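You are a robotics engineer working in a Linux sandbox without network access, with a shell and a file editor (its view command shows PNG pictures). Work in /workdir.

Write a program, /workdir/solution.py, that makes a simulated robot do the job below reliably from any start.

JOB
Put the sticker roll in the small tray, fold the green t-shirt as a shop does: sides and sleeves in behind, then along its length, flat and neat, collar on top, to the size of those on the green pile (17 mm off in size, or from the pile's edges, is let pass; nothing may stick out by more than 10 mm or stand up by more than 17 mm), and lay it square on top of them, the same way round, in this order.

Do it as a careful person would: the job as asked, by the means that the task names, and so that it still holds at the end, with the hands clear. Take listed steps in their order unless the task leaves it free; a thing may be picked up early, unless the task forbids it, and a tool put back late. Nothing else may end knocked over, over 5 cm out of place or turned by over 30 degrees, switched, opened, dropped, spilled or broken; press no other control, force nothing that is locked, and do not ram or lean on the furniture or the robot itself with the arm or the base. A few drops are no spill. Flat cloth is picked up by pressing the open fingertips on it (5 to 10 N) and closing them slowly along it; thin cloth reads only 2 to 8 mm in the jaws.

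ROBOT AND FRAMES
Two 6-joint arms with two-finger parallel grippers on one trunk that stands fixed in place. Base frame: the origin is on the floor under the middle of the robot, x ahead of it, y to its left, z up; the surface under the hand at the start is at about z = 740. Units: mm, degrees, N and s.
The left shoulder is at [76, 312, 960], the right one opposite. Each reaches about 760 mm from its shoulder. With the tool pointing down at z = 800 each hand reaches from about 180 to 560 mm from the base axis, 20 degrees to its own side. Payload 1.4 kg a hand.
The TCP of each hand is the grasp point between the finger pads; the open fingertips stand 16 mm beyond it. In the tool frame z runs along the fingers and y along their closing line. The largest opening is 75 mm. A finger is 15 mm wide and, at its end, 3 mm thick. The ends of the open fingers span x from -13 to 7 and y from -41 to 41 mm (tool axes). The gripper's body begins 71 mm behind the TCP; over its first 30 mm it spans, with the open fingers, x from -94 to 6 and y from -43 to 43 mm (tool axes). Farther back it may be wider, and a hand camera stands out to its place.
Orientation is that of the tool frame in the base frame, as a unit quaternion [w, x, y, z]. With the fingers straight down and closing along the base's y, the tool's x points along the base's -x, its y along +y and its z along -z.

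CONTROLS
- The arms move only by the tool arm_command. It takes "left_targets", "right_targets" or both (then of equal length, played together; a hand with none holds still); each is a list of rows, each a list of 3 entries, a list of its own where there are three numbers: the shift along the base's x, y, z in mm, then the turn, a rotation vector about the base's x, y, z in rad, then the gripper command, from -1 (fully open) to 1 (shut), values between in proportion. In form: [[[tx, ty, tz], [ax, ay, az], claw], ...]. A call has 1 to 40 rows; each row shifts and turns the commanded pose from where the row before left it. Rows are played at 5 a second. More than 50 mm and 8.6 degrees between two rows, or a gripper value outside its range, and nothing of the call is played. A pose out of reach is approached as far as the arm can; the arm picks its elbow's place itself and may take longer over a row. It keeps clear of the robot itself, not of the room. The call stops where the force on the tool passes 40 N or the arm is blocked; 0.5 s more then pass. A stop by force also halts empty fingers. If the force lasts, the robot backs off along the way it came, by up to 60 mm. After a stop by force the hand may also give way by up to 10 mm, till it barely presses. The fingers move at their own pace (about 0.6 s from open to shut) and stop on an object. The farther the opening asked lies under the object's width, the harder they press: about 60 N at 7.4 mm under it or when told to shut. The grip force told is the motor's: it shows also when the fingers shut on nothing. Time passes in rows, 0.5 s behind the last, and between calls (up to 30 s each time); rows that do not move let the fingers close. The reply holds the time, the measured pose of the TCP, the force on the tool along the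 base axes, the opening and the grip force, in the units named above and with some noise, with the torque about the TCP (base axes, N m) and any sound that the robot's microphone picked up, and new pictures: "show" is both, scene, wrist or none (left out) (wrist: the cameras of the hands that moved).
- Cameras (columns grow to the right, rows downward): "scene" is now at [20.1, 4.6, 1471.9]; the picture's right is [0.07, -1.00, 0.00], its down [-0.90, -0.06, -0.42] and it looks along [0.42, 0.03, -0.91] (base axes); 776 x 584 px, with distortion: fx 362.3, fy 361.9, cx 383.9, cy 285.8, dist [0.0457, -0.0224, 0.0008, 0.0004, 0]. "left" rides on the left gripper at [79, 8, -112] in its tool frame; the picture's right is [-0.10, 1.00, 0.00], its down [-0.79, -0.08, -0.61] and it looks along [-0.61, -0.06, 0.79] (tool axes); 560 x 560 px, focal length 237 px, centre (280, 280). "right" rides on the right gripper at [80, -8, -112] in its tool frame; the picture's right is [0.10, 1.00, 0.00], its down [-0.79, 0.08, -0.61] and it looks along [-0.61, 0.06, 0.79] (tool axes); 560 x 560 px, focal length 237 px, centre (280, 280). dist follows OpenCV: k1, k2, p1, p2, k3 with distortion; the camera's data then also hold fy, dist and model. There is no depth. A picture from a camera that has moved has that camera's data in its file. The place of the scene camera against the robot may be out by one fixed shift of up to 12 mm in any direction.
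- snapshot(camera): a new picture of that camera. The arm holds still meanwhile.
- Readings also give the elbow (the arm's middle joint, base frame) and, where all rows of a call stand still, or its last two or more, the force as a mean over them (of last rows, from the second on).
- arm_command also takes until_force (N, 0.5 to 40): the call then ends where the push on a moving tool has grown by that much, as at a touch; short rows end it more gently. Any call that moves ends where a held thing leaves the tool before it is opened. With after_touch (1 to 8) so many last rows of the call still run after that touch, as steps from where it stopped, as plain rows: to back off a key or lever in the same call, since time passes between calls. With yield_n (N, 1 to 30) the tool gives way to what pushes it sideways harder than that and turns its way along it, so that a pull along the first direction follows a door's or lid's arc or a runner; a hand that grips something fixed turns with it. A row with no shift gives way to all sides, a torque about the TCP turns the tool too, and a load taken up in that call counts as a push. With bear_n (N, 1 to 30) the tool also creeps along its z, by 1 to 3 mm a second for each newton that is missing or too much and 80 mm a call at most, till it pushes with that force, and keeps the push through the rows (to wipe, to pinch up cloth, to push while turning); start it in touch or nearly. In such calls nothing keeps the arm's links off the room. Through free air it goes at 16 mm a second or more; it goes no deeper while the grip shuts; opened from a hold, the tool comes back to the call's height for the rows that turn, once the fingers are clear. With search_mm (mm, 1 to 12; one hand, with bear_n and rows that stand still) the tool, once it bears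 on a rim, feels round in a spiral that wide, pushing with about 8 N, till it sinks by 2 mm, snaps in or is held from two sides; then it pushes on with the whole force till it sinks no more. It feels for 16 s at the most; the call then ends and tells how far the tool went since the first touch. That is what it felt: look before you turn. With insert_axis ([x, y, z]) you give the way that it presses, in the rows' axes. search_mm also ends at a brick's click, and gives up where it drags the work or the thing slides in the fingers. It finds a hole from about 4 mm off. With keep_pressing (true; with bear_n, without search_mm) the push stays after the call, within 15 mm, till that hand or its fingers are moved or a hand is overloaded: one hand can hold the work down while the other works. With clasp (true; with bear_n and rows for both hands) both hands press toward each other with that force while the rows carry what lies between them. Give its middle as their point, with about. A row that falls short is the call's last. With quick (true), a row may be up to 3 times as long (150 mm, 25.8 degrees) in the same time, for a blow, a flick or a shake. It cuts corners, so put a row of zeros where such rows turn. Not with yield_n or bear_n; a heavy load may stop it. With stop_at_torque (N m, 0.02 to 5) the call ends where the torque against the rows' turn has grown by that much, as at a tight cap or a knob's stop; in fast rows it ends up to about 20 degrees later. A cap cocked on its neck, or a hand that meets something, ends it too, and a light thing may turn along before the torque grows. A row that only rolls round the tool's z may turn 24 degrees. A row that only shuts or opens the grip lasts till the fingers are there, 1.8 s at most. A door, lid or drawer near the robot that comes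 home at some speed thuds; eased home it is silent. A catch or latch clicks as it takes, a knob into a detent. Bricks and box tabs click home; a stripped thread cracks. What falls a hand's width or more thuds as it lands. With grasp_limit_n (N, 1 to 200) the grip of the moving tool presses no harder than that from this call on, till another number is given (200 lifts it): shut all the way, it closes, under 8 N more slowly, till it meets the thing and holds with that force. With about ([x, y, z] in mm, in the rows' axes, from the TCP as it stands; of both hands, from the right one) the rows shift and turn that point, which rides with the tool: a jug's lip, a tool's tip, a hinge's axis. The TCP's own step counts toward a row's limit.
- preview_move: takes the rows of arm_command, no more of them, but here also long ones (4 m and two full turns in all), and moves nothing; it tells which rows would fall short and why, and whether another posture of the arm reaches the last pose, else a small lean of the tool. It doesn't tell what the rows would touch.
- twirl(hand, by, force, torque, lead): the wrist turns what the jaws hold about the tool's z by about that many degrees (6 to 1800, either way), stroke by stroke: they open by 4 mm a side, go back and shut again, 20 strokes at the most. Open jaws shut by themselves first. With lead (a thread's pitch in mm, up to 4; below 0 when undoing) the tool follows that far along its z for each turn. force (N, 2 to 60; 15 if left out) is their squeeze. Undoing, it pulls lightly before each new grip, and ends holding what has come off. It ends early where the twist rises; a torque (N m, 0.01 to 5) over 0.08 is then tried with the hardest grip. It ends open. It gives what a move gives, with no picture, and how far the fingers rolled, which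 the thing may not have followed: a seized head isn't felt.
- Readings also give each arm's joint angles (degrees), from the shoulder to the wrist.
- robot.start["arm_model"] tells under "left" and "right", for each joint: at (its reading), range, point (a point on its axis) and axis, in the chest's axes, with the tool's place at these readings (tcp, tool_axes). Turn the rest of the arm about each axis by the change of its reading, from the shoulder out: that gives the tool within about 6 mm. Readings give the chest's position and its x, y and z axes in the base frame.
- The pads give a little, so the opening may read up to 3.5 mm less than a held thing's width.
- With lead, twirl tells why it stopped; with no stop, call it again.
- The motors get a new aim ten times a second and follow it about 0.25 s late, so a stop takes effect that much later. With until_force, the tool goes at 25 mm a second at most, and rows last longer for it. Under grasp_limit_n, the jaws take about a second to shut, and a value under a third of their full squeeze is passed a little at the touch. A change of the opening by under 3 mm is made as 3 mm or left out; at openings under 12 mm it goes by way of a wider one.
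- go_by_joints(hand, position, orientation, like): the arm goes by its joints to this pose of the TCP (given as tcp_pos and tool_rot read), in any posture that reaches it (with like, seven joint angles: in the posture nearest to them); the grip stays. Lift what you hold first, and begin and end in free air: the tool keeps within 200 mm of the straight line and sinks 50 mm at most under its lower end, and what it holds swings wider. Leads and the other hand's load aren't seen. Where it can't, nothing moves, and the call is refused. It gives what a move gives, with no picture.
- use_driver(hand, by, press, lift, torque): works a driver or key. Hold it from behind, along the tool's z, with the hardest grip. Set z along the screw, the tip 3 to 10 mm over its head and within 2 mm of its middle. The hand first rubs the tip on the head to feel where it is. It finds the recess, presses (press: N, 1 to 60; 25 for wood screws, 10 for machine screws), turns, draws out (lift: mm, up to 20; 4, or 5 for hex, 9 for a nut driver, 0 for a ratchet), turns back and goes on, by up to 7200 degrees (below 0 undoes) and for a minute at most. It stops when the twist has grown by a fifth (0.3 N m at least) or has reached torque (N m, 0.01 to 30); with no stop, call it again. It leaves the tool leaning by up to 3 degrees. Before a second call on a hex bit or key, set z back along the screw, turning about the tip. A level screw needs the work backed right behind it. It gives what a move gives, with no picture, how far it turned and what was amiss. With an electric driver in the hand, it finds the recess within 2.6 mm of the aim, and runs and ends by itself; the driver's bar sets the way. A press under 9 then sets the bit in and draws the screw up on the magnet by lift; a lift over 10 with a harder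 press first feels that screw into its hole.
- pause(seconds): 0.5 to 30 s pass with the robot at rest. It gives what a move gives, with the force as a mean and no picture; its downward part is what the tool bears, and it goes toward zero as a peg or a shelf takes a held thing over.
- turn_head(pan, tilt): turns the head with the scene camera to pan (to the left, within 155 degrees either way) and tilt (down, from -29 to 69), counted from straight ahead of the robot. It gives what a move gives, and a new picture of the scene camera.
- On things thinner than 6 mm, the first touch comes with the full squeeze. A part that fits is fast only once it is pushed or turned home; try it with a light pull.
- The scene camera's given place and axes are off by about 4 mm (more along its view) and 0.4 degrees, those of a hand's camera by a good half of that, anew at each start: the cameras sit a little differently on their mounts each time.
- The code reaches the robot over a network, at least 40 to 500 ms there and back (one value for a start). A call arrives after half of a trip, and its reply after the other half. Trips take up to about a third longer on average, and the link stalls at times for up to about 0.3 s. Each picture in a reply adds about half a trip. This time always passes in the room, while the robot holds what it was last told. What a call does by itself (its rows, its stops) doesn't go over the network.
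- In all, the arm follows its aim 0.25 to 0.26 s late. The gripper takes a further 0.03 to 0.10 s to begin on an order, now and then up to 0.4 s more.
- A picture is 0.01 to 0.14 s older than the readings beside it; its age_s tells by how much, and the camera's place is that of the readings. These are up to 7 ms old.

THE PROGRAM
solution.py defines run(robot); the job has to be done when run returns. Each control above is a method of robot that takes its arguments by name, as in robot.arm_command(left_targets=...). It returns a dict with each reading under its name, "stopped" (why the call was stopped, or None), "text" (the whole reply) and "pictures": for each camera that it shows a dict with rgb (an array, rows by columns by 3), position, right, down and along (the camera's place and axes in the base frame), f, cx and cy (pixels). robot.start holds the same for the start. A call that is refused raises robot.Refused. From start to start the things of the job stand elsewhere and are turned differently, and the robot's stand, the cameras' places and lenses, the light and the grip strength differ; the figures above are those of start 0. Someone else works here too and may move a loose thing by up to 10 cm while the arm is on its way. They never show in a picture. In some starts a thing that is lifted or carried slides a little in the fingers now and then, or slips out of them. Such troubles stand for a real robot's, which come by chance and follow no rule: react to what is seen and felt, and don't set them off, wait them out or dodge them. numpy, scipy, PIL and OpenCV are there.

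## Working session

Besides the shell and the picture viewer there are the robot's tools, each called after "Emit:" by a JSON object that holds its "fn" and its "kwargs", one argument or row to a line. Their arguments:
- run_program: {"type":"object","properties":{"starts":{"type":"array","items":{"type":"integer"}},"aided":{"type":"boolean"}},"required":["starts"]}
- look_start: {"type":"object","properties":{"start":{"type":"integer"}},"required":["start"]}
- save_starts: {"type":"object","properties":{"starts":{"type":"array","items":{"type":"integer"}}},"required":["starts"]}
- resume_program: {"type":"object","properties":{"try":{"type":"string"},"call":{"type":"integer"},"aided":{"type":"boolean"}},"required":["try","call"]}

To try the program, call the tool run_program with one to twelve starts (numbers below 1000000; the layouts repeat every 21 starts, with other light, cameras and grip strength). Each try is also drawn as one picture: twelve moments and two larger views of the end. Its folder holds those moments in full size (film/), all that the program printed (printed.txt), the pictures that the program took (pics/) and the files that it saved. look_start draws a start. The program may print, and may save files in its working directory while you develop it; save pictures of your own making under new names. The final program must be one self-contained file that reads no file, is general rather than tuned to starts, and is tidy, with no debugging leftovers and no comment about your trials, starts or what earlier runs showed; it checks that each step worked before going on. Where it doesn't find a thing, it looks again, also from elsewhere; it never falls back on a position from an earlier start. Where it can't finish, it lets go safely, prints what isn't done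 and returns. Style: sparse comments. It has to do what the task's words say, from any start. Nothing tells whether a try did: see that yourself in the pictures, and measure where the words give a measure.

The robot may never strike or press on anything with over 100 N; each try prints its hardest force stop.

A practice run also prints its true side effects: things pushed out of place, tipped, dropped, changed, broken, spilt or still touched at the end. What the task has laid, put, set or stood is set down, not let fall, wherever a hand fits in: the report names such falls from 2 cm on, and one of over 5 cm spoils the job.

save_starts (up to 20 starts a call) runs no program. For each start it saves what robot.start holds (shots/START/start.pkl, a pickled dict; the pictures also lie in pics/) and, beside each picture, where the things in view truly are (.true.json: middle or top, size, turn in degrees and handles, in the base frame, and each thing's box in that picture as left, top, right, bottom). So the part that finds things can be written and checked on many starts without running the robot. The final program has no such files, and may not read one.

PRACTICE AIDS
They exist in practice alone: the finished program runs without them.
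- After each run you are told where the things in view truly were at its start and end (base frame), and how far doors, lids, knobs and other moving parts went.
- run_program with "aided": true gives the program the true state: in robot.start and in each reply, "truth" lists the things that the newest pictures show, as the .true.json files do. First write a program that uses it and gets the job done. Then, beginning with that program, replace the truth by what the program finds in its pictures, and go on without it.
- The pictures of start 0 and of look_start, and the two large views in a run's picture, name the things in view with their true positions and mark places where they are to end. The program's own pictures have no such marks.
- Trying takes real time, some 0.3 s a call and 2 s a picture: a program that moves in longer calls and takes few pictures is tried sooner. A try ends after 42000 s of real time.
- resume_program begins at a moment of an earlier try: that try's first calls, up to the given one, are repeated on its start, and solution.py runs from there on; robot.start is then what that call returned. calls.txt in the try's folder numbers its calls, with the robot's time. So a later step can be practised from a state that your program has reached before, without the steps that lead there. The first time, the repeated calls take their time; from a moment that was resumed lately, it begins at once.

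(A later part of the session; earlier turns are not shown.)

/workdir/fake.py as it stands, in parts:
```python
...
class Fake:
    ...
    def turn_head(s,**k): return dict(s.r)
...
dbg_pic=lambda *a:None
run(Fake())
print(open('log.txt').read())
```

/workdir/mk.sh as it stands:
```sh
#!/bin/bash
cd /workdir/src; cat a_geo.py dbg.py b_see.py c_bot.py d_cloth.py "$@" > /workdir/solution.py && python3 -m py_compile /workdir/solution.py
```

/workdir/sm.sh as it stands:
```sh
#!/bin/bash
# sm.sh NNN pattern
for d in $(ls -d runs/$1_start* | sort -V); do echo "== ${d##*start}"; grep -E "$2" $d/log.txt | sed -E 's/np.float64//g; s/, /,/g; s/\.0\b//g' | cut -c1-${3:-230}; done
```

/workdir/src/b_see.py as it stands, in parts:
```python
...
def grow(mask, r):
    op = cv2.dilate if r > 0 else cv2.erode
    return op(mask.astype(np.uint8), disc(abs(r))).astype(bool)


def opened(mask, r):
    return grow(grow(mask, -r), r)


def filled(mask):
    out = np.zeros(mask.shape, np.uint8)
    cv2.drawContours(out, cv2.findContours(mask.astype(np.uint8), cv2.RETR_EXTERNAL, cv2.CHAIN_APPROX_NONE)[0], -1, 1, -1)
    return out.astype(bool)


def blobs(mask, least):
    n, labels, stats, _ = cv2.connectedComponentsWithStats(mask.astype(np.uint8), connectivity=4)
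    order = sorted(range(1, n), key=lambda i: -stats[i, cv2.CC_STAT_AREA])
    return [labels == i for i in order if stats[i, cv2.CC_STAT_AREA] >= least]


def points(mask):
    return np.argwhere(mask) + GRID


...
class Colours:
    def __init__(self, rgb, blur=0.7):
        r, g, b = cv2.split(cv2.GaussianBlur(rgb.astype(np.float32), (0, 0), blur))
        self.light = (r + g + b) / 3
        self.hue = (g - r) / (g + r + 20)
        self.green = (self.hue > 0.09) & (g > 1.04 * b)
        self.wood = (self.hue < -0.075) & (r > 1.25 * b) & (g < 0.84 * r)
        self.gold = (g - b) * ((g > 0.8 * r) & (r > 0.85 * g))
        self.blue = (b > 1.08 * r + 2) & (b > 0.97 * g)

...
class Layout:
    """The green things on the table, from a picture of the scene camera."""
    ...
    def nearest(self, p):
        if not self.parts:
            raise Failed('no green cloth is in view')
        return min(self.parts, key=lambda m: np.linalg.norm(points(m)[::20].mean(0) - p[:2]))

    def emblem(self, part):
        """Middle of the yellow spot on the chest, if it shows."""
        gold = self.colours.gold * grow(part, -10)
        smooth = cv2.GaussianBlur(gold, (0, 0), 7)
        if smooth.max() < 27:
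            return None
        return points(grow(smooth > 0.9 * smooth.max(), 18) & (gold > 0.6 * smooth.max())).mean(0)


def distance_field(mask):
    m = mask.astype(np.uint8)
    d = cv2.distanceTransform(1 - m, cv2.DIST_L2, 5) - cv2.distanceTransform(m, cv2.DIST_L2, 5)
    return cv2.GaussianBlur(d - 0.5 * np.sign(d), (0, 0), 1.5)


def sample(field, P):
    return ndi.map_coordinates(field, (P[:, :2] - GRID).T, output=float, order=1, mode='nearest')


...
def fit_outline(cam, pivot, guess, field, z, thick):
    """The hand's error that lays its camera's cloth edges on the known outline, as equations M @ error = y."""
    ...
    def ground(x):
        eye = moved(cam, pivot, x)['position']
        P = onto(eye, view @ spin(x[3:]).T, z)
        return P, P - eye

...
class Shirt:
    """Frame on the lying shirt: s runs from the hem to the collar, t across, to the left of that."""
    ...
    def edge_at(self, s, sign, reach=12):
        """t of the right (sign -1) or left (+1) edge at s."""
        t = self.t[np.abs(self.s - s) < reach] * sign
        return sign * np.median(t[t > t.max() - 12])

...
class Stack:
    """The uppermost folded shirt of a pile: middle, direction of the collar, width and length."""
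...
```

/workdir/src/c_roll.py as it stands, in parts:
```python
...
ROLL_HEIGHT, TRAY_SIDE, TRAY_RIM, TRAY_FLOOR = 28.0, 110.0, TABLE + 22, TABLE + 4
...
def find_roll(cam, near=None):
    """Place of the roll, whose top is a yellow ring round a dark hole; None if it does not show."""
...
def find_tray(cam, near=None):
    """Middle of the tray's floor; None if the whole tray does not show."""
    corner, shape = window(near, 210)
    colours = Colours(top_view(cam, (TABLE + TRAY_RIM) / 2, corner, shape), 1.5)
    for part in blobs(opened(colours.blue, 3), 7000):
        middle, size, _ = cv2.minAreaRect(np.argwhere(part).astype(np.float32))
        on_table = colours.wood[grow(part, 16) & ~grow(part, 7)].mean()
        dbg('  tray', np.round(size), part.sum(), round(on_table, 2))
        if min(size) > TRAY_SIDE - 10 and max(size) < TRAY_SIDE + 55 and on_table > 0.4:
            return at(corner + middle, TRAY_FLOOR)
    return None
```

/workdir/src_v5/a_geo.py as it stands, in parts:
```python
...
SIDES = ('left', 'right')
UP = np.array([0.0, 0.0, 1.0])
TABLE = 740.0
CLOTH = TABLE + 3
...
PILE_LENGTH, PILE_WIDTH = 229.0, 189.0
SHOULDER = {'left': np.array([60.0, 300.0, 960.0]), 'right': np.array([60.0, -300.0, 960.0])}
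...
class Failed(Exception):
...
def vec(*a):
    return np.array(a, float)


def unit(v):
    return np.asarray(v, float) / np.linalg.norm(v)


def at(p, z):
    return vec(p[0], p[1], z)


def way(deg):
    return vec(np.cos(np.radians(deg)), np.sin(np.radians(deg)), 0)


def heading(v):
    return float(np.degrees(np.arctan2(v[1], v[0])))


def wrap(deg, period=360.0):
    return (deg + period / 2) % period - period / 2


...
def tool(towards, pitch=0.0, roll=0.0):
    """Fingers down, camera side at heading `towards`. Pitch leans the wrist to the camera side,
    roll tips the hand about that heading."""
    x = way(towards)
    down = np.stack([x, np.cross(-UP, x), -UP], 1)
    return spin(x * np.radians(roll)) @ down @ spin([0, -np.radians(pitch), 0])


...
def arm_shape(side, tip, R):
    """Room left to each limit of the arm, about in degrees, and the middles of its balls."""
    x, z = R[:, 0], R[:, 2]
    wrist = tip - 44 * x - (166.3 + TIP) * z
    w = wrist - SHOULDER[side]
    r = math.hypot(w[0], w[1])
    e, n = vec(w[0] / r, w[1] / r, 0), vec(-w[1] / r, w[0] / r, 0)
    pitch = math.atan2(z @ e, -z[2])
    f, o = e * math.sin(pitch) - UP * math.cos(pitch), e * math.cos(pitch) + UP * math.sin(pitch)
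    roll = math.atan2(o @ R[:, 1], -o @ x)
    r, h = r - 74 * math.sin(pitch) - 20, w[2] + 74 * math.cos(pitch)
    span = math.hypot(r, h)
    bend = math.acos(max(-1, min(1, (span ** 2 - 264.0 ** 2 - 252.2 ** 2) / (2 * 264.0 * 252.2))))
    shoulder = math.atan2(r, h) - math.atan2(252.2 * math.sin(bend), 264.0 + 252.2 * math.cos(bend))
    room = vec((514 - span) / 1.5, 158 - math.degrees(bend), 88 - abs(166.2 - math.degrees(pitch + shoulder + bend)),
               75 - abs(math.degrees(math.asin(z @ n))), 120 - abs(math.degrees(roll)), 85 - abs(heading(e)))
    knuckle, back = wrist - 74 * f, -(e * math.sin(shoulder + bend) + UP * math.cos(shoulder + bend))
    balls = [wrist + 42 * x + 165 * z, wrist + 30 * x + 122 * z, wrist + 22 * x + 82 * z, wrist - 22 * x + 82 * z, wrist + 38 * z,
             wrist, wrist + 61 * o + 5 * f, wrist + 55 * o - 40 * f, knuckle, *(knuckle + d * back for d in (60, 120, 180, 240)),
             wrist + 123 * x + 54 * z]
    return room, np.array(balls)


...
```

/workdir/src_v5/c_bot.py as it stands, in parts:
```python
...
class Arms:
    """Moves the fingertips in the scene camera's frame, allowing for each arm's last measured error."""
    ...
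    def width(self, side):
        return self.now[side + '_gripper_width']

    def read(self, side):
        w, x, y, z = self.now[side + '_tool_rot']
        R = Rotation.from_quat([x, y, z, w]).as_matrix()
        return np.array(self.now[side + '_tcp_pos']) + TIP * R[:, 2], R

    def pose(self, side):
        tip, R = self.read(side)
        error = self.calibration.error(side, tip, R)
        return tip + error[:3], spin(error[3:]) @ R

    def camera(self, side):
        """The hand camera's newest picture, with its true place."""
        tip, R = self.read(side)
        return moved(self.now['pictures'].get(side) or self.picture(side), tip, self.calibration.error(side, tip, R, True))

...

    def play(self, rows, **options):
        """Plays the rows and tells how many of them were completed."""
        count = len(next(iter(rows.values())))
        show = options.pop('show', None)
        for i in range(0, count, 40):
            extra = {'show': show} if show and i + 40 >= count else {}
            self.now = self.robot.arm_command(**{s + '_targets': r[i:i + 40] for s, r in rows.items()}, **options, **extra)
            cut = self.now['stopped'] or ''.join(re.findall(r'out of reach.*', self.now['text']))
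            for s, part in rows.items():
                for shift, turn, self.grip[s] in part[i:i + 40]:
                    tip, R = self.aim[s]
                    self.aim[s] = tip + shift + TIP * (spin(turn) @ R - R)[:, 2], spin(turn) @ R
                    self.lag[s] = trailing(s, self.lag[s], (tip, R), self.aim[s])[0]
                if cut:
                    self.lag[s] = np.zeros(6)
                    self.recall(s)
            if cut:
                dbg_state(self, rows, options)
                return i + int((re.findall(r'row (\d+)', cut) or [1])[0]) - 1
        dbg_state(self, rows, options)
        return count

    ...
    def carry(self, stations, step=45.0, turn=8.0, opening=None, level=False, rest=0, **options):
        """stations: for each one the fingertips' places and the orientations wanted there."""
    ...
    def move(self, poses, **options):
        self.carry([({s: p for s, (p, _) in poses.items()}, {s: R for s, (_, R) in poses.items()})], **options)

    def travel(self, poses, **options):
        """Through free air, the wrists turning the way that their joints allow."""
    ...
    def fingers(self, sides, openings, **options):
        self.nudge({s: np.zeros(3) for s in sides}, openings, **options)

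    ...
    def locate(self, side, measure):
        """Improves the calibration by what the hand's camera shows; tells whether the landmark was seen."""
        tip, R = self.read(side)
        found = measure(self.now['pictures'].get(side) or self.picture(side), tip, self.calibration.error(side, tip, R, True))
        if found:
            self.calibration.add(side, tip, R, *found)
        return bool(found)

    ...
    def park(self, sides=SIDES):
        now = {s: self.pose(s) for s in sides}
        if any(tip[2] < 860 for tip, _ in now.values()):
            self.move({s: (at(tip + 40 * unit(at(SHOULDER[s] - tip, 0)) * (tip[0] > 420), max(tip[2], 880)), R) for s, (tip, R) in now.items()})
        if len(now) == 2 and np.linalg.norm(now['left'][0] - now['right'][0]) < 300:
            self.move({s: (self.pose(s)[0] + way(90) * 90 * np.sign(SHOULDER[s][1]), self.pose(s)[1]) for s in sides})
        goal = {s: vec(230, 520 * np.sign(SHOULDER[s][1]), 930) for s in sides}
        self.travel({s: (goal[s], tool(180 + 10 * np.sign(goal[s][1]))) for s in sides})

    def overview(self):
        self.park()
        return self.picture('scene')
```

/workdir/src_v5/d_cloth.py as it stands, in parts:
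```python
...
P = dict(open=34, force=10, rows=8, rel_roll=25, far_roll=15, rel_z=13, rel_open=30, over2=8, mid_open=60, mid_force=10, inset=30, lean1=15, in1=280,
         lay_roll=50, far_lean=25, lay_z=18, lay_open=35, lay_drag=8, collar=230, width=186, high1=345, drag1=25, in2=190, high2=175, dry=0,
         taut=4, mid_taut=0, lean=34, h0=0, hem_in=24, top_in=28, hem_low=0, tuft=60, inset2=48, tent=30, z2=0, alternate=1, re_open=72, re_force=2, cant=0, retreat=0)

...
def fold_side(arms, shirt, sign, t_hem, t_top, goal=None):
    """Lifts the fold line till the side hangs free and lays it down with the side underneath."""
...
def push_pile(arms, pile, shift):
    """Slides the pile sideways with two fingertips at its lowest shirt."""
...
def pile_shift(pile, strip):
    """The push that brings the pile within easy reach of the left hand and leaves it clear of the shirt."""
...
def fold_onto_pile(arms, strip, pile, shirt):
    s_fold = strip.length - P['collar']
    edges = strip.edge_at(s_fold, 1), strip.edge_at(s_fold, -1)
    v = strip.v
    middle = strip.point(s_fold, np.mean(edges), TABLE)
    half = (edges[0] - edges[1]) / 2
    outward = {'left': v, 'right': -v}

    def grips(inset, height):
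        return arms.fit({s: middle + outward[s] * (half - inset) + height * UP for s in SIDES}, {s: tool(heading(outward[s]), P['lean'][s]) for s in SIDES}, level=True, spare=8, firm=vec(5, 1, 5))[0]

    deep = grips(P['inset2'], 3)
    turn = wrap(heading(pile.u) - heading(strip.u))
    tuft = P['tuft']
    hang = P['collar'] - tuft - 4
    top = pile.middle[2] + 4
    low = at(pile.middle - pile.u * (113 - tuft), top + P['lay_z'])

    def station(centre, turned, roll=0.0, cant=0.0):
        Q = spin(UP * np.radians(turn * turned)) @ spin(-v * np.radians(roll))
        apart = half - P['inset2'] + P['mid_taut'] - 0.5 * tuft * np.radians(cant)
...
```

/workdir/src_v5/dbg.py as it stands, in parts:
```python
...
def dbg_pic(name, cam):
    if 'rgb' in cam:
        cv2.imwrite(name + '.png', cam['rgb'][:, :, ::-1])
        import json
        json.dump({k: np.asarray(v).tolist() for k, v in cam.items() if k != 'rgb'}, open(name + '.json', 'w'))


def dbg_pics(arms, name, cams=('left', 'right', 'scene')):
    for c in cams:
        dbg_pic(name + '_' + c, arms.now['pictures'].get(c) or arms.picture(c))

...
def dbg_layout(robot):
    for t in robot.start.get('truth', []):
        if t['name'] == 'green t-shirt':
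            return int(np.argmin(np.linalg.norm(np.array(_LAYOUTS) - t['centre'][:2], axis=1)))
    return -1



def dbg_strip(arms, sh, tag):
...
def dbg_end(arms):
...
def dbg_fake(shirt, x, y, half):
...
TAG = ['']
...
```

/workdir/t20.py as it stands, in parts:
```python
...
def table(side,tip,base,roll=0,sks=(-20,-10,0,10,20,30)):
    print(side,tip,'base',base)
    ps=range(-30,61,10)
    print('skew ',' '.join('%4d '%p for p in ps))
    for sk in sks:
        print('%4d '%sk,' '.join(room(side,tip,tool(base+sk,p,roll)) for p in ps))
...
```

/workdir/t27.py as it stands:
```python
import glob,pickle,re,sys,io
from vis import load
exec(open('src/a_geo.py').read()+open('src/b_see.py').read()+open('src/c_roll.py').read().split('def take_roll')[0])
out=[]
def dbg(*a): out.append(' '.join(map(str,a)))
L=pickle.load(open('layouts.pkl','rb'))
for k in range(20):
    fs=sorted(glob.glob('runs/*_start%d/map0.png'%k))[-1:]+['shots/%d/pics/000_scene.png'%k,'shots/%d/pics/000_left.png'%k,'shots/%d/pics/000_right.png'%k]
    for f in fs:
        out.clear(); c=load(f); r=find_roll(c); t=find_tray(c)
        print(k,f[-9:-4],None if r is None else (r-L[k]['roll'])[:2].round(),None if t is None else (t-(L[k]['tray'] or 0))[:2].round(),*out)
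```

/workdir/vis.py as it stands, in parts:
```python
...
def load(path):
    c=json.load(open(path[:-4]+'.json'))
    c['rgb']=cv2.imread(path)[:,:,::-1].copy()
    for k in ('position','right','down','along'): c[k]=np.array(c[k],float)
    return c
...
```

```bash
cd /workdir && python3 - <<'E'
s=open('src/b_see.py').read()
s=s.replace("self.blue = (b > 1.08 * r + 2) & (b > 0.97 * g)","self.blue = (b > 1.17 * r + 5) & (b > g)")
s=s.replace("""        gold = self.colours.gold * grow(part, -10)
        smooth = cv2.GaussianBlur(gold, (0, 0), 7)
        if smooth.max() < 27:""","""        gold = self.colours.gold * grow(part, -10)
        smooth = cv2.GaussianBlur(gold, (0, 0), 7)
        dbg('  emblem %.0f' % smooth.max())
        if smooth.max() < 18:""")
open('src/b_see.py','w').write(s)
s=open('src/c_roll.py').read()
s=s.replace("< 0.27","< 0.24").replace("on_table > 0.4","on_table > (0.6 if near is None else 0.3)")
s+='''

def take_roll(arms, side, place, lean, shirt):
    """Grips the roll across, steering by the hand's camera; gives the fingertips' place from its foot, in tool axes."""
    def over(height, **options):
        R = tool(heading(SHOULDER[side] - place), lean)
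        arms.move({side: (place + height * UP + R @ vec(3, 0, 9), R)}, level=True, rest=1, **options)

    arms.travel({side: (place + 130 * UP, tool(heading(SHOULDER[side] - place), lean))}, opening=75, rest=1, show='wrist')
    arms.locate(side, lambda *view: fit_outline(*view, shirt.field, shirt.z, False))
    for look in range(5):
        dbg_pics(arms, 'r_look%d' % look, [side])
        seen = find_roll(arms.camera(side), place)
        if seen is None:
            raise Failed('the hand does not see the roll')
        off, place = np.linalg.norm(seen - place), seen
        dbg('ROLL', side, place.round(), round(off))
        if look and off < 12:
            break
        over(70, show='wrist')
    else:
        raise Failed('the roll does not stay in its place')
    over(52)
    over(20, step=14, show='wrist')
    dbg_pics(arms, 'r_at', [side])
    arms.fingers([side], [0], grasp_limit_n=20)
    dbg_roll(arms, 'grip')
    if not 42 < arms.width(side) < 58:
        raise Failed('the fingers missed the roll')
    tip, R = arms.pose(side)
    return (tip - place) @ R


def bring_roll(arms, side, held, goal, lean, **options):
    """Carries the roll level to above the goal."""
    tip, R = arms.pose(side)
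    start = tip - R @ held
    stations = []
    for f in np.linspace(0, 1, int(np.linalg.norm(goal - start) / 60) + 2):
        p = start + (goal - start) * f
        R = tool(heading(SHOULDER[side] - p), lean)
        stations.append(({side: at(p, max(TRAY_RIM, arms.ground(p, 95)) + 18) + R @ held}, {side: R}))
    arms.carry(stations, step=32, level=True, **options)
    dbg_roll(arms, 'brought')
    if arms.width(side) < 35:
        raise Failed('the roll slipped out of the fingers')


def set_roll(arms, side, held, goal):
    R = arms.pose(side)[1]
    arms.move({side: (goal - UP + R @ held, R)}, step=11, level=True, rest=1, show='wrist')
    dbg_pics(arms, 'r_set', [side])
    dbg_roll(arms, 'set')


def stow_roll(arms):
    """Puts the roll in the tray; where no hand reaches both, one passes it on by way of the table's middle."""
    for _ in range(7):
        scene = Scene(arms)
        if np.linalg.norm((scene.roll - scene.tray)[:2]) < 36:
            return scene
        reach = {s: np.linalg.norm((np.array([scene.roll, scene.tray]) - SHOULDER[s])[:, :2], axis=1) for s in SIDES}
        side = min(SIDES, key=lambda s: reach[s].max())
        direct = reach[side].max() < 720 and (reach[side][0] < 620 or reach[side][0] == min(r[0] for r in reach.values()))
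        if direct:
            goal = scene.tray
        else:
            side = min(SIDES, key=lambda s: reach[s][0])
            goal = at(min(points(grow(scene.shirt.mask, -50))[::7], key=lambda p: np.hypot(p[0] - 440, p[1] - 40)), CLOTH)
        lean = float(np.interp(max(reach[side][0], np.linalg.norm((goal - SHOULDER[side])[:2])), (470, 600, 720), (0, 25, 48)))
        try:
            held = take_roll(arms, side, scene.roll, lean, scene.shirt)
            if direct:
                for back in (70, 0):
                    bring_roll(arms, side, held, goal + back * unit(at(SHOULDER[side] - goal, 0)), lean, rest=1, show='both')
                    dbg_pics(arms, 'r_tray%d' % back, [side, 'scene'])
                    seen = find_tray(arms.camera(side), goal)
                    dbg('TRAY', goal.round(), seen if seen is None else seen.round())
            else:
                bring_roll(arms, side, held, goal, lean)
            set_roll(arms, side, held, goal)
        except Failed as e:
            print(f'Trying again: {e}.')
        arms.fingers([side], [70], grasp_limit_n=200)
        tip, R = arms.pose(side)
        arms.move({side: (tip + 70 * UP, R)}, step=25)
    raise Failed('the roll could not be brought into the tray')


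class Scene:
    """All the things of the job before the folding, from the scene camera with the arms aside."""

    def __init__(self, arms):
        self.cam = arms.overview()
        dbg_pic('map0', self.cam)
        layout = Layout(self.cam)
        self.shirt = Shirt(layout, layout.parts[0])
        self.pile = Stack(self.cam, points(layout.parts[1]).mean(0), 778)
        self.roll, self.tray = find_roll(self.cam), find_tray(self.cam)
        dbg('SCENE', self.roll, self.tray, self.pile.middle, self.shirt.origin)
        arms.blocks['pile'] = at(self.pile.middle, 782), self.pile.u, PILE_LENGTH, PILE_WIDTH
        arms.blocks['tray'] = at(self.tray, TRAY_FLOOR + ROLL_HEIGHT), way(0), TRAY_SIDE, TRAY_SIDE
'''
open('src/c_roll.py','w').write(s)
s=open('src/c_bot.py').read()
s=s.replace('''    def play(self, rows''','''    def ground(self, p, margin):
        """Height of the tallest thing within this margin of the place."""
        return max([TABLE] + [top[2] for top, u, length, width in self.blocks.values()
                              if abs((p - top) @ u) < length / 2 + margin and abs((p - top) @ np.cross(UP, u)) < width / 2 + margin])

    def play(self, rows''')
s=s.replace('''        now = {s: self.pose(s) for s in sides}
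        if any(tip[2] < 860''','''        goal = {s: vec(230, 520 * np.sign(SHOULDER[s][1]), 930) for s in sides}
        sides = [s for s in sides if np.linalg.norm(self.pose(s)[0] - goal[s]) > 40]
        if not sides:
            return
        now = {s: self.pose(s) for s in sides}
        if any(tip[2] < 860''').replace('''        goal = {s: vec(230, 520 * np.sign(SHOULDER[s][1]), 930) for s in sides}
        self.travel''','''        self.travel''')
open('src/c_bot.py','w').write(s)
s=open('src/dbg.py').read()
s+='''

def dbg_roll(arms, tag):
    dbg('RT', tag, [(t['name'][:7], t['centre'], t['tilt']) for t in arms.now.get('truth', []) if t['name'] in ('sticker roll', 'small tray')])
'''
open('src/dbg.py','w').write(s)
E
sed -i 's/c_bot.py d_cloth.py/c_bot.py c_roll.py d_cloth.py/' mk.sh; python3 t27.py | grep -E "map0|scene" | cut -c1-50 | paste - - - ; grep -n "" runs/022_start0/calls.txt | tail -2 | cut -c1-200; grep -n " t[0-9]" runs/022_start0/log.txt | tail -1 | cut -c1-50
```

```text
0 /map0 [0. 7.] [7. 3.]   roll score 0.36 99.0 29.	0 scene [0. 8.] None   roll score 0.41 106.0 26.0 	1 /map0 [ 1. 11.] [4. 7.]   roll score 0.52 105.0 
1 scene [ 1. 11.] None   roll score 0.56 111.0 8.0	2 /map0 [6. 8.] [ 647. -319.]   roll score 0.43 91	2 scene [5. 9.] None   roll score 0.51 105.0 10.0 
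3 /map0 [-1. -2.] [-3. -4.]   roll score 0.35 91.0	3 scene [-2. -2.] None   roll score 0.48 114.0 20.	4 /map0 [4. 4.] [3. 1.]   roll score 0.40 103.0 27
4 scene [3. 3.] [1. 1.]   roll score 0.50 110.0 19	5 /map0 [ 4. -1.] [ 19. -10.]   roll score 0.57 12	5 scene [ 6. -0.] None   roll score 0.56 108.0 9.0
6 /map0 [ 4. -0.] [ 662. -349.]   roll score 0.33 	6 scene [4. 0.] None   roll score 0.46 107.0 13.0 	7 /map0 [ 7. -3.] [ 9. -4.]   roll score 0.41 99.0
7 scene [ 5. -3.] None   roll score 0.41 100.0 22.	8 /map0 [-1.  2.] [ 3. -4.]   roll score 0.53 119.	8 scene [-6. -5.] None   roll score 0.37 39.0 6.0 
9 /map0 [-13.   4.] [-15.   7.]   roll score 0.37 	9 scene [-13.   4.] None   roll score 0.38 98.0 31	10 /map0 [5. 4.] [ 7. -1.]   roll score 0.46 102.0
10 scene [4. 3.] None   roll score 0.55 118.0 7.0 	11 /map0 [11. -3.] [ 650. -412.]   roll score 0.43	11 scene [11. -5.] None   roll score 0.37 55.0 13.
12 /map0 [-0. -1.] [ 667. -335.]   roll score 0.49	12 scene [ 1. -1.] None   roll score 0.52 116.0 10	13 /map0 [-5.  9.] [-1.  2.]   roll score 0.40 88.
13 scene [-5.  8.] None   roll score 0.40 86.0 28.	14 scene [-5.  2.] None   roll score 0.49 104.0 10	15 scene [17.  4.] [ 630. -383.]   roll score 0.46
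16 scene [-5.  4.] None   roll score 0.49 108.0 14	17 /map0 [10.  2.] [13. -8.]   roll score 0.42 100	17 scene [10.  2.] [13. -8.]   roll score 0.43 102
18 scene [0. 4.] None   roll score 0.52 116.0 17.0	19 scene [9. 7.] None   roll score 0.51 107.0 9.0 	
151:151 239.5 s snapshot
152:152 240.1 s snapshot
209: t239.1 w3210 n15 L [230, 520, 929] F[-1, -1, 
```

```bash
cd /workdir && cat hang.py; python3 hang.py 022 | cut -c1-250; ./sm.sh 022 'PACK (over|down)' 200 | head -50
```

```text
import sys,glob,re,ast,numpy as np
for d in sorted(glob.glob('runs/%s_*'%sys.argv[1]),key=lambda d:int(re.findall(r'\d+',d)[-1])):
    T=re.sub(r'np\.float64\(([^)]*)\)',r'\1',open(d+'/log.txt').read()).split('\n')
    try:
        i=[k for k,l in enumerate(T) if l.startswith('TRUTH hang')][0]
    except IndexError: continue
    st=[l for l in T if l.startswith('STRIP strip')][-1]
    h=np.radians(float(re.findall(r'\] (-?\d+) \[\[',st)[0])); u=np.array([np.cos(h),np.sin(h)]); v=np.array([-u[1],u[0]])
    own0=np.array(ast.literal_eval(re.findall(r'own (\[\[.*\]\])',st)[0])); n0=ast.literal_eval(re.findall(r'neck (\[.*?\])',st)[0])
    l=[l for l in T[:i] if l.startswith(' t')][-1]
    L,R=[np.array(ast.literal_eval(re.findall(c+r' (\[.*?\])',l)[0]),float) for c in 'LR']
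    m=(L+R)/2
    own=np.array(ast.literal_eval(re.findall(r'own (\[\[.*?\]\])',T[i])[0]))-m; neck=np.array(ast.literal_eval(re.findall(r'neck (\[.*?\])',T[i])[0]))-m
    top=float(T[i].split()[3])-m[2]
    f=lambda p:[int(round(x)) for x in (p[:2]@u,p[:2]@v,p[2])]
    print(d.split('start')[1].rjust(2),'sep',f(L-R),'top',int(top),'hem',f(own[0]),f(own[1]),'dhem %d'%((own[0]+own[1])[:2]@v/2-own0[:2,1].mean()),'open %d'%((own[0]-own[1])[:2]@v-own0[0,1]+own0[1,1]),'neck',f(neck),'dneck %d'%(neck[:2]@v-n0[1]),l[l.index("[('"):].strip(),*[re.sub(r"\.0|[ ']|left|right",'',x[8:]) for x in T if x.startswith('PINCH d')])
 0 sep [1, 108, -2] top 53 hem [-10, 40, -156] [-20, -47, -147] dhem 2 open 28 neck [22, -17, -162] dneck -15 [('l', 98, 38, 0), ('r', -81, 30, 0)] [(,[2,-4,3],[6,-8,4],6.5),(,[1,1,1],[6,5,3],6.8)]
 1 sep [-1, 97, -1] top 53 hem [-20, 40, -148] [-11, -37, -156] dhem 1 open 16 neck [13, -31, -162] dneck -30 [('l', 100, 39, -3), ('r', -82, 29, 1)] [(,[1,-2,2],[4,-6,2],6.7),(,[1,-0,0],[2,3,0],6.7)]
 2 sep [-1, 114, -1] top 51 hem [-19, 43, -152] [-25, -20, -156] dhem 11 open 9 neck [10, -25, -156] dneck -22 [('l', 99, 36, -1), ('r', -80, 28, 0)] [(,[3,-3,2],[6,-7,3],6.8),(,[3,1,1],[2,4,1],7.5)]
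 3 sep [1, 90, -1] top 55 hem [-16, 39, -142] [-9, -36, -148] dhem 0 open 15 neck [17, -12, -166] dneck -16 [('l', 99, 42, -1), ('r', -81, 31, 0)] [(,[2,-4,2],[3,-8,2],7.8),(,[4,2,1],[4,4,1],6.8)]
 4 sep [2, 109, 2] top 54 hem [-11, 73, -140] [-21, -51, -158] dhem 1 open 33 neck [25, -10, -164] dneck -8 [('l', 97, 35, -1), ('r', -83, 28, 0)] [(,[4,-3,3],[8,-5,3],7),(,[1,-0,1],[4,3,2],7.8)]
 5 sep [-2, 96, 3] top 54 hem [-21, 45, -150] [-22, -31, -150] dhem 2 open 23 neck [4, 0, -164] dneck -5 [('l', 103, 41, -1), ('r', -78, 29, 0)] [(,[0,-2,3],[3,-4,3],6.7),(,[1,0,1],[4,4,1],6.7)]
 6 sep [1, 113, -4] top 55 hem [-17, 47, -156] [-6, -41, -148] dhem 6 open 13 neck [13, -22, -160] dneck -26 [('l', 100, 37, 0), ('r', -80, 29, 0)] [(,[4,-3,3],[8,-6,4],6.9),(,[-0,1,0],[0,3,1],7)]
 7 sep [2, 107, -2] top 56 hem [-29, 59, -158] [-11, -39, -148] dhem 5 open 35 neck [8, -5, -166] dneck -14 [('l', 102, 39, -1), ('r', -80, 28, 1)] [(,[1,-2,3],[5,-5,3],6.6),(,[-0,-2,1],[0,2,2],7.5)]
 8 sep [1, 127, 1] top 44 hem [-22, 127, -144] [-9, -35, -162] dhem 30 open 59 neck [48, -7, -160] dneck -18 [('l', 100, 33, -2), ('r', -83, 27, -1)] [(,[-3,4,4],6.6),(,[1,-2,5],6.3)]
 9 sep [1, 88, 2] top 43 hem [-6, 40, -157] [-9, -28, -164] dhem 14 open 30 neck [40, -17, -184] dneck -5 [('l', 100, 43, 1), ('r', -79, 29, -1)] [(,[-3,2,6],7.8),(,[-1,-1,7],7)]
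13 sep [2, 114, 5] top 42 hem [0, 61, -152] [-3, -68, -168] dhem 5 open 45 neck [30, -13, -180] dneck -1 [('l', 103, 35, 0), ('r', -79, 28, 0)] [(,[-1,0,7],7.1),(,[-3,-7,6],7.4)]
17 sep [0, 121, 2] top 40 hem [-24, 61, -172] [-24, -69, -171] dhem -6 open 55 neck [17, -6, -183] dneck -20 [('l', 99, 36, 0), ('r', -82, 29, 0)] [(,[-2,0,9],6.6),(,[-2,0,6],7)]
== 0
PACK over top 1001 [[173,-99],[89,-89],[175,71],[86,86]] own [[113,31],[117,-44],[113,21],[129,-45]] neck [141,-13]
PACK down top 835 [[-89,-85],[-84,84],[91,-115],[91,97]] own [[96,39],[93,-57],[52,28],[51,-47]] neck [108,-16]
PACK down top 836 [[-90,-83],[-93,86],[90,-104],[78,110]] own [[92,59],[90,-43],[47,33],[55,-30]] neck [102,-6]
== 1
PACK over top 999 [[174,-109],[87,-91],[155,65],[84,80]] own [[117,35],[115,-34],[116,19],[124,-58]] neck [135,-31]
PACK down top 838 [[-95,-85],[-83,83],[85,-124],[104,70]] own [[83,43],[96,-43],[59,19],[41,-56]] neck [103,-28]
PACK down top 838 [[-88,-83],[-85,85],[94,-114],[96,92]] own [[85,60],[102,-30],[59,28],[52,-42]] neck [106,-18]
== 2
PACK over top 997 [[86,-80],[186,-78],[142,66],[77,84]] own [[106,34],[100,-24],[105,7],[127,-53]] neck [134,-32]
PACK down top 835 [[-92,-76],[-92,86],[82,-109],[88,93]] own [[83,56],[83,-9],[58,19],[47,-42]] neck [94,-14]
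== 3
PACK over top 1005 [[106,-79],[192,-72],[184,54],[89,87]] own [[117,41],[116,-29],[104,25],[145,-46]] neck [141,1]
PACK down top 841 [[-81,-72],[-85,87],[100,-94],[112,82]] own [[80,40],[91,-27],[64,24],[40,-52]] neck [114,-4]
== 4
PACK over top 992 [[78,-84],[196,-74],[176,64],[85,90]] own [[130,61],[105,-46],[101,1],[122,-27]] neck [141,-11]
PACK down top 841 [[-87,-79],[-73,89],[88,-118],[106,84]] own [[94,66],[64,-58],[72,-11],[64,-38]] neck [111,-32]
PACK down top 842 [[-91,-76],[-83,92],[85,-115],[94,95]] own [[85,79],[80,-52],[58,-4],[65,-20]] neck [103,-22]
PACK down top 842 [[-86,-74],[-84,93],[91,-106],[91,107]] own [[90,83],[85,-37],[60,6],[67,-14]] neck [108,-12]
== 5
PACK over top 983 [[81,-76],[163,-76],[172,87],[80,102]] own [[102,48],[109,-25],[109,46],[119,-32]] neck [131,6]
PACK down top 834 [[-86,-74],[-83,92],[97,-97],[99,102]] own [[92,35],[94,-29],[56,47],[54,-31]] neck [103,0]
== 6
PACK over top 997 [[172,-101],[96,-78],[177,84],[89,95]] own [[114,37],[129,-40],[113,27],[132,-25]] neck [145,-15]
PACK down top 837 [[-70,-77],[-74,93],[106,-110],[102,107]] own [[100,43],[111,-36],[76,37],[76,-19]] neck [121,-10]
== 7
PACK over top 989 [[92,-78],[179,-73],[179,76],[78,102]] own [[107,69],[117,-34],[109,42],[131,-33]] neck [133,9]
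PACK down top 840 [[-79,-75],[-65,102],[96,-106],[95,112]] own [[110,69],[98,-48],[68,37],[44,-41]] neck [116,-4]
== 8
PACK over top 994 [[193,-94],[98,-92],[184,81],[68,106]] own [[108,97],[118,-36],[113,4],[127,-28]] neck [160,-6]
PACK down top 826 [[-83,-88],[-77,85],[100,-102],[91,110]] own [[81,112],[103,-29],[81,7],[51,-24]] neck [113,-4]
== 9
PACK over top 1000 [[179,-110],[106,-74],[185,79],[107,83]] own [[128,32],[119,-27],[118,8],[140,-34]] neck [161,-15]
PACK down top 833 [[-82,-72],[-67,83],[115,-121],[117,94]] own [[105,38],[91,-26],[83,7],[92,-35]] neck [131,-23]
== 13
PACK over top 996 [[200,-91],[95,-83],[183,77],[93,89]] own [[123,44],[125,-61],[115,5],[130,-15]] neck [148,-18]
PACK down top 826 [[-78,-88],[-83,85],[94,-127],[101,105]] own [[98,49],[105,-64],[87,5],[83,-12]] neck [119,-18]
PACK down top 826 [[-87,-93],[-83,83],[92,-124],[100,101]] own [[98,35],[99,-74],[85,-12],[82,-18]] neck [118,-30]
== 17
PACK over top 995 [[168,-89],[72,-77],[170,85],[87,89]] own [[115,54],[107,-64],[98,3],[116,-22]] neck [141,-2]
PACK down top 833 [[-72,-92],[-88,82],[95,-97],[97,111]] own [[101,64],[89,-76],[69,2],[71,-22]] neck [112,-1]
```

```bash
cd /workdir && grep -n "push_pile" -B3 -A8 src_v3/x1.py | tail -22; python3 - <<'E'
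s=open('src/d_cloth.py').read()
s=s.replace("    v = strip.v\n","    v = way(heading(strip.v) - P['skew'])\n").replace("turn = wrap(heading(pile.u) - heading(strip.u))","turn = wrap(heading(pile.v) - heading(v))")
s=s.replace("cant=0, retreat=0)","cant=0, retreat=0, skew=0)")
s+='''

def square_up(arms, pile, depth, half):
    R = tool(heading(-pile.v))
    for sign in (-1, 1):
        def place(t, z):
            return at(pile.middle + 42 * pile.u + sign * (t + 10) * pile.v + 3 * R[:, 0], z)
        arms.travel({'right': (place(130, 880), R)}, opening=55)
        arms.carry([({'right': place(t, z)}, {'right': R}) for t, z in ((130, 810), (130, 782 - depth))], step=25, level=True)
        arms.carry([({'right': place(t, z)}, {'right': R}) for t, z in ((100, 782 - depth), (half, 786))], step=10, level=True, show='wrist')
        dbg_pics(arms, 'square%d' % (sign > 0), ['right'])
        arms.carry([({'right': place(t, z)}, {'right': R}) for t, z in ((125, 786), (130, 880))], step=25, level=True)
'''
open('src/d_cloth.py','w').write(s)
s=open('src/b_see.py').read()
s=s.replace('''    def emblem(self, part):''','''    def table(self):
        """Distance field of the table's top."""
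        top = grow(grow(self.colours.wood | self.colours.green, 5), -5)
        return distance_field(filled(blobs(opened(top, 10), 0)[0]))

    def emblem(self, part):''')
open('src/b_see.py','w').write(s)
s=open('src/c_roll.py').read()
s=s.replace("        self.roll, self.tray = find_roll","        self.table = layout.table()\n        self.roll, self.tray = find_roll")
open('src/c_roll.py','w').write(s)
E
cat > src/x1.py <<'E'


def run(robot):
    k = dbg_layout(robot)
    i = [0, 1, 2, 3, 7, 9, 11, 14, 15, 16, 18, 19].index(k)
    P.update(mid_open=60, inset=26, lay_roll=45, lay_open=28, alternate=0, lean=dict(left=37, right=29), far_lean=32, inset2=38, top_in=17, tent=34, tuft=62)
    V = dict(shoulder=(160, 168)[i % 2], cant=(0, 5)[i // 2 % 2], skew=(1.5, 3, 4.5)[i % 3], sq=(92, 82)[i // 6])
    P.update(V)
    dbg('PARAM', k, V)
    arms = Arms(robot)
    try:
        arms.park()
        arms.now = robot.turn_head(pan=0, tilt=60)
        TAG[0] = 'r'
        scene = stow_roll(arms) if not P['dry'] else Scene(arms)
        shirt, pile = scene.shirt, scene.pile
        TAG[0] = 'a'
        centre = vec(450, 0, CLOTH)
        hem = vec(232, -35, CLOTH)
        while hem[0] < 300 and sample(scene.table, hem[None] + (11, 95, 0))[0] > -32:
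            hem[0] += 4
        dbg('HEM', hem)
        fold_side(arms, shirt, -1, -87, -7 - P['shoulder'] / 2, (hem - 97 * way(98), 8))
        cam = arms.overview()
        dbg_pic('map1', cam)
        layout = Layout(cam)
        one = Shirt(layout, layout.nearest(centre), way(8)) if not P['dry'] else dbg_fake(shirt, 228, -4, 126)
        dbg_strip(arms, one, 'one')
        TAG[0] = 'b'
        fold_side(arms, one, 1, one.edge_at(40, -1) + 175, one.edge_at(370, -1) + P['shoulder'] + 9)
        cam = arms.overview()
        dbg_pic('map2', cam)
        layout = Layout(cam, CLOTH + 5)
        strip = Shirt(layout, layout.nearest(centre), one.u) if not P['dry'] else dbg_fake(shirt, 232, -35, 85)
        dbg_strip(arms, strip, 'strip')
        TAG[0] = 'c'
        shift = pile_shift(pile, strip)
        home = pile.middle
        if np.linalg.norm(shift) > 10:
            del arms.blocks['pile']
            push_pile(arms, pile, shift)
            cam = arms.overview()
            dbg_pic('map2b', cam)
            if P['dry']:
                pile.middle = pile.middle + shift
            else:
                pile = Stack(cam, home + shift, 778)
            arms.blocks['pile'] = at(pile.middle, 782), pile.u, PILE_LENGTH, PILE_WIDTH
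            dbg('PUSH', shift.round(), (pile.middle - home).round(), heading(pile.u))
        fold_onto_pile(arms, strip, pile, shirt)
        dbg_pic('map3', arms.overview())
        dbg_end(arms)
        TAG[0] = 'e'
        square_up(arms, pile, 8, P['sq'])
        dbg_pic('map4', arms.overview())
        dbg_end(arms)
    except Failed as e:
        print('failed', TAG, e)
E
./mk.sh x1.py && python3 fake.py 1 | grep -E "lack|HEM|SCENE|emblem|PUSH|Error|Trace" | head -30
cat > t28.py <<'E'
import sys
src=open('fake.py').read().replace("run(Fake())","""
TAG[0]='r'
L=pickle.load(open('/workdir/layouts.pkl','rb'))[int(k)]
pos=[at(L['roll'],740)]
find_roll=lambda cam,near=None: pos[0]
_s=set_roll
def set_roll(arms,side,held,goal): _s(arms,side,held,goal); pos[0]=at(goal,740)
stow_roll(Arms(Fake()))
""")
exec(src)
E
python3 t28.py 8 | grep -v miss | cut -c1-150
```

```text
39-        home = pile.middle
40-        if np.linalg.norm(shift) > 10:
41-            del arms.blocks['pile']
42:            push_pile(arms, pile, shift)
43-            cam = arms.overview()
44-            dbg_pic('map2b', cam)
45-            if P['dry']:
46-                pile.middle = pile.middle + shift
47-            else:
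48-                pile = Stack(cam, home + shift, 778)
49-            arms.blocks['pile'] = at(pile.middle, 782), pile.u, PILE_LENGTH, PILE_WIDTH
50-            dbg('PUSH', shift.round(), (pile.middle - home).round(), heading(pile.u))
--
55-        dbg_sides(arms, pile)
56-        if np.linalg.norm(home - pile.middle) > 10:
57-            pile.print.fit = lambda *a: None
58:            push_pile(arms, pile, home - pile.middle)
59-            dbg_pic('map4', arms.overview())
60-    except Failed as e:
61-        print('failed', TAG, e)
  emblem 83
  emblem 89
SCENE [339.566 272.14  740.   ] [ 631. -369.  744.] [ 422.66843836 -364.07184095  778.        ] [411.75968557 229.28537031   0.        ]
HEM [232. -35. 743.]
   !! row lack (np.float64(3.9), 20, 2)
   !! row lack (np.float64(3.9), 20, 7)
   !! row lack (np.float64(1.1), 0, 3)
PUSH [-18.  88.   0.] [-18.  88.   0.] 6.803202165191603Traceback (most recent call last):
  File "/workdir/t28.py", line 11, in <module>
    exec(src)
    ~~~~^^^^^
  File "<string>", line 46, in <module>
  File "<string>", line 971, in stow_roll
Failed: the roll could not be brought into the tray
```

```bash
cd /workdir && sed -i 's/^exec(src)/exec(src.replace("max(4,(1-c)","max(51,(1-c)"))/' t28.py && python3 t28.py 8 | grep -v miss | cut -c1-150; for k in 0 7; do python3 t28.py $k | grep -E "lack"; done
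```

```text
 t1.4 w0 n3 L [282, 267, 995] F[0, 0, 0] w74.9 R [318, -186, 936] F[0, 0, 0] w74.9 [('l', 180, 3, -1), ('r', -180, 0, 0)]  
 t3.8 w0 n8 L [230, 520, 930] F[0, 0, 0] w74.9 R [230, -520, 930] F[0, 0, 0] w74.9 [('l', -170, 0, 0), ('r', 170, 0, 0)]  
  emblem 89
  emblem 95
  tray [145. 146.] 19197 0.38
  tray [103. 271.] 19068 0.0
  tray [115. 279.] 13982 0.1
  tray [119. 112.] 13135 1.0
SCENE [394. 363. 740.] [ 659.5 -307.   744. ] [ 445.84891294 -289.85610548  778.        ] [435.14046841 290.55228362   0.        ]
 t6.0 w1 n7 L [394, 363, 870] F[0, 0, 0] w75.0 [('l', -170, 0, 0)]  
ROLL left [394. 363. 740.] 0
 t7.4 w1 n3 L [391, 362, 801] F[0, 0, 0] w75.0 [('l', -169, 0, 0)]  
ROLL left [394. 363. 740.] 0
 t8.6 w1 n2 L [391, 362, 783] F[0, 0, 0] w75.0 [('l', -169, 0, 0)]  
 t10.2 w1 n4 L [391, 362, 751] F[0, 0, 0] w75.0 [('l', -169, 0, 0)]  
 t11.2 w1 n1 L [391, 362, 751] F[0, 0, 0] w51.0 [('l', -169, 0, 0)]  
RT grip []
 t14.8 w1 n14 L [437, 41, 791] F[0, 0, 0] w51.0 [('l', 146, 0, 0)]  
RT brought []
 t16.6 w1 n5 L [437, 41, 753] F[0, 0, 0] w51.0 [('l', 146, 0, 0)]  
RT set []
 t17.6 w1 n1 L [437, 41, 753] F[0, 0, 0] w70.0 [('l', 146, 0, 0)]  
 t19.0 w1 n3 L [437, 41, 823] F[0, 0, 0] w70.0 [('l', 146, 0, 0)]  
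 t20.2 w1 n2 L [404, 63, 880] F[0, 0, 0] w70.0 [('l', 146, 0, 0)]  
 t23.4 w1 n12 L [230, 520, 930] F[0, 0, 0] w70.0 [('l', -171, 0, 0)]  
  emblem 89
  emblem 95
  tray [145. 146.] 19197 0.38
  tray [103. 271.] 19068 0.0
  tray [115. 279.] 13982 0.1
  tray [119. 112.] 13135 1.0
SCENE [439.  39. 740.] [ 659.5 -307.   744. ] [ 445.84891294 -289.85610548  778.        ] [435.14046841 290.55228362   0.        ]
 t27.2 w2 n15 R [439, 39, 870] F[0, 0, 0] w75.0 [('r', -138, 25, 0)]  
ROLL right [439.  39. 740.] 0
 t28.6 w2 n3 R [440, 40, 801] F[0, 0, 0] w75.0 [('r', -138, 25, 0)]  
ROLL right [439.  39. 740.] 0
 t29.8 w2 n2 R [440, 40, 783] F[0, 0, 0] w75.0 [('r', -138, 25, 0)]  
 t31.4 w2 n4 R [440, 40, 751] F[0, 0, 0] w75.0 [('r', -138, 25, 0)]  
 t32.4 w2 n1 R [440, 40, 751] F[0, 0, 0] w51.0 [('r', -138, 25, 0)]  
RT grip []
 t36.6 w2 n17 R [591, -306, 811] F[0, 0, 0] w51.0 [('r', 180, 25, 0)]  
RT brought []
TRAY [ 660. -307.  744.] None
 t38.6 w2 n6 R [661, -307, 801] F[0, 0, 0] w51.0 [('r', 179, 29, 0)]  
RT brought []
TRAY [ 660. -307.  744.] None
 t40.6 w2 n6 R [660, -307, 754] F[0, 0, 0] w51.0 [('r', 179, 29, 0)]  
RT set []
 t41.6 w2 n1 R [660, -307, 754] F[0, 0, 0] w70.0 [('r', 179, 29, 0)]  
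 t43.0 w2 n3 R [660, -307, 824] F[0, 0, 0] w70.0 [('r', 179, 30, 0)]  
 t44.2 w2 n2 R [620, -307, 880] F[0, 0, 0] w70.0 [('r', 179, 30, 0)]  
 t47.4 w2 n12 R [230, -520, 930] F[0, 0, 0] w70.0 [('r', 171, 0, 0)]  
  emblem 89
  emblem 95
  tray [145. 146.] 19197 0.38
  tray [103. 271.] 19068 0.0
  tray [115. 279.] 13982 0.1
  tray [119. 112.] 13135 1.0
SCENE [ 659.5 -307.   740. ] [ 659.5 -307.   744. ] [ 445.84891294 -289.85610548  778.        ] [435.14046841 290.55228362   0.        ]
```

```bash
cd /workdir && python3 - <<'E'
s=open('src/c_roll.py').read()
s=s.replace("self.shirt = Shirt(layout, layout.parts[0])","self.layout, self.cloth = layout, layout.parts[0]")
s=s.replace("def take_roll(arms, side, place, lean, shirt)","def take_roll(arms, side, place, lean, cloth)").replace("shirt.field, shirt.z, False","distance_field(cloth), CLOTH, False")
s=s.replace("scene.shirt.mask","scene.cloth").replace("lean, scene.shirt)","lean, scene.cloth)").replace("(470, 600, 720), (0, 25, 48)","(460, 600, 720), (0, 28, 50)")
s=s.replace("""seen.round())
            else:""","""seen.round())
                    if seen is not None and np.linalg.norm(seen - goal) > 25:
                        goal = seen
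            else:""")
open('src/c_roll.py','w').write(s)
s=open('src/x1.py').read()
s=s.replace("shirt, pile = scene.shirt, scene.pile","shirt, pile = Shirt(scene.layout, scene.cloth), scene.pile")
open('src/x1.py','w').write(s)
E
./mk.sh x1.py && python3 t28.py 3 | grep -c ROLL && python3 fake.py 3 | tail -1 | cut -c1-80
```

```text
0
Traceback (most recent call last):
  File "/workdir/t28.py", line 11, in <module>
    exec(src.replace("max(4,(1-c)","max(51,(1-c)"))
    ~~~~^^^^^^^^^^^^^^^^^^^^^^^^^^^^^^^^^^^^^^^^^^^
  File "<string>", line 46, in <module>
  File "<string>", line 943, in stow_roll
  File "<string>", line 987, in __init__
AttributeError: 'Scene' object has no attribute 'shirt'
```

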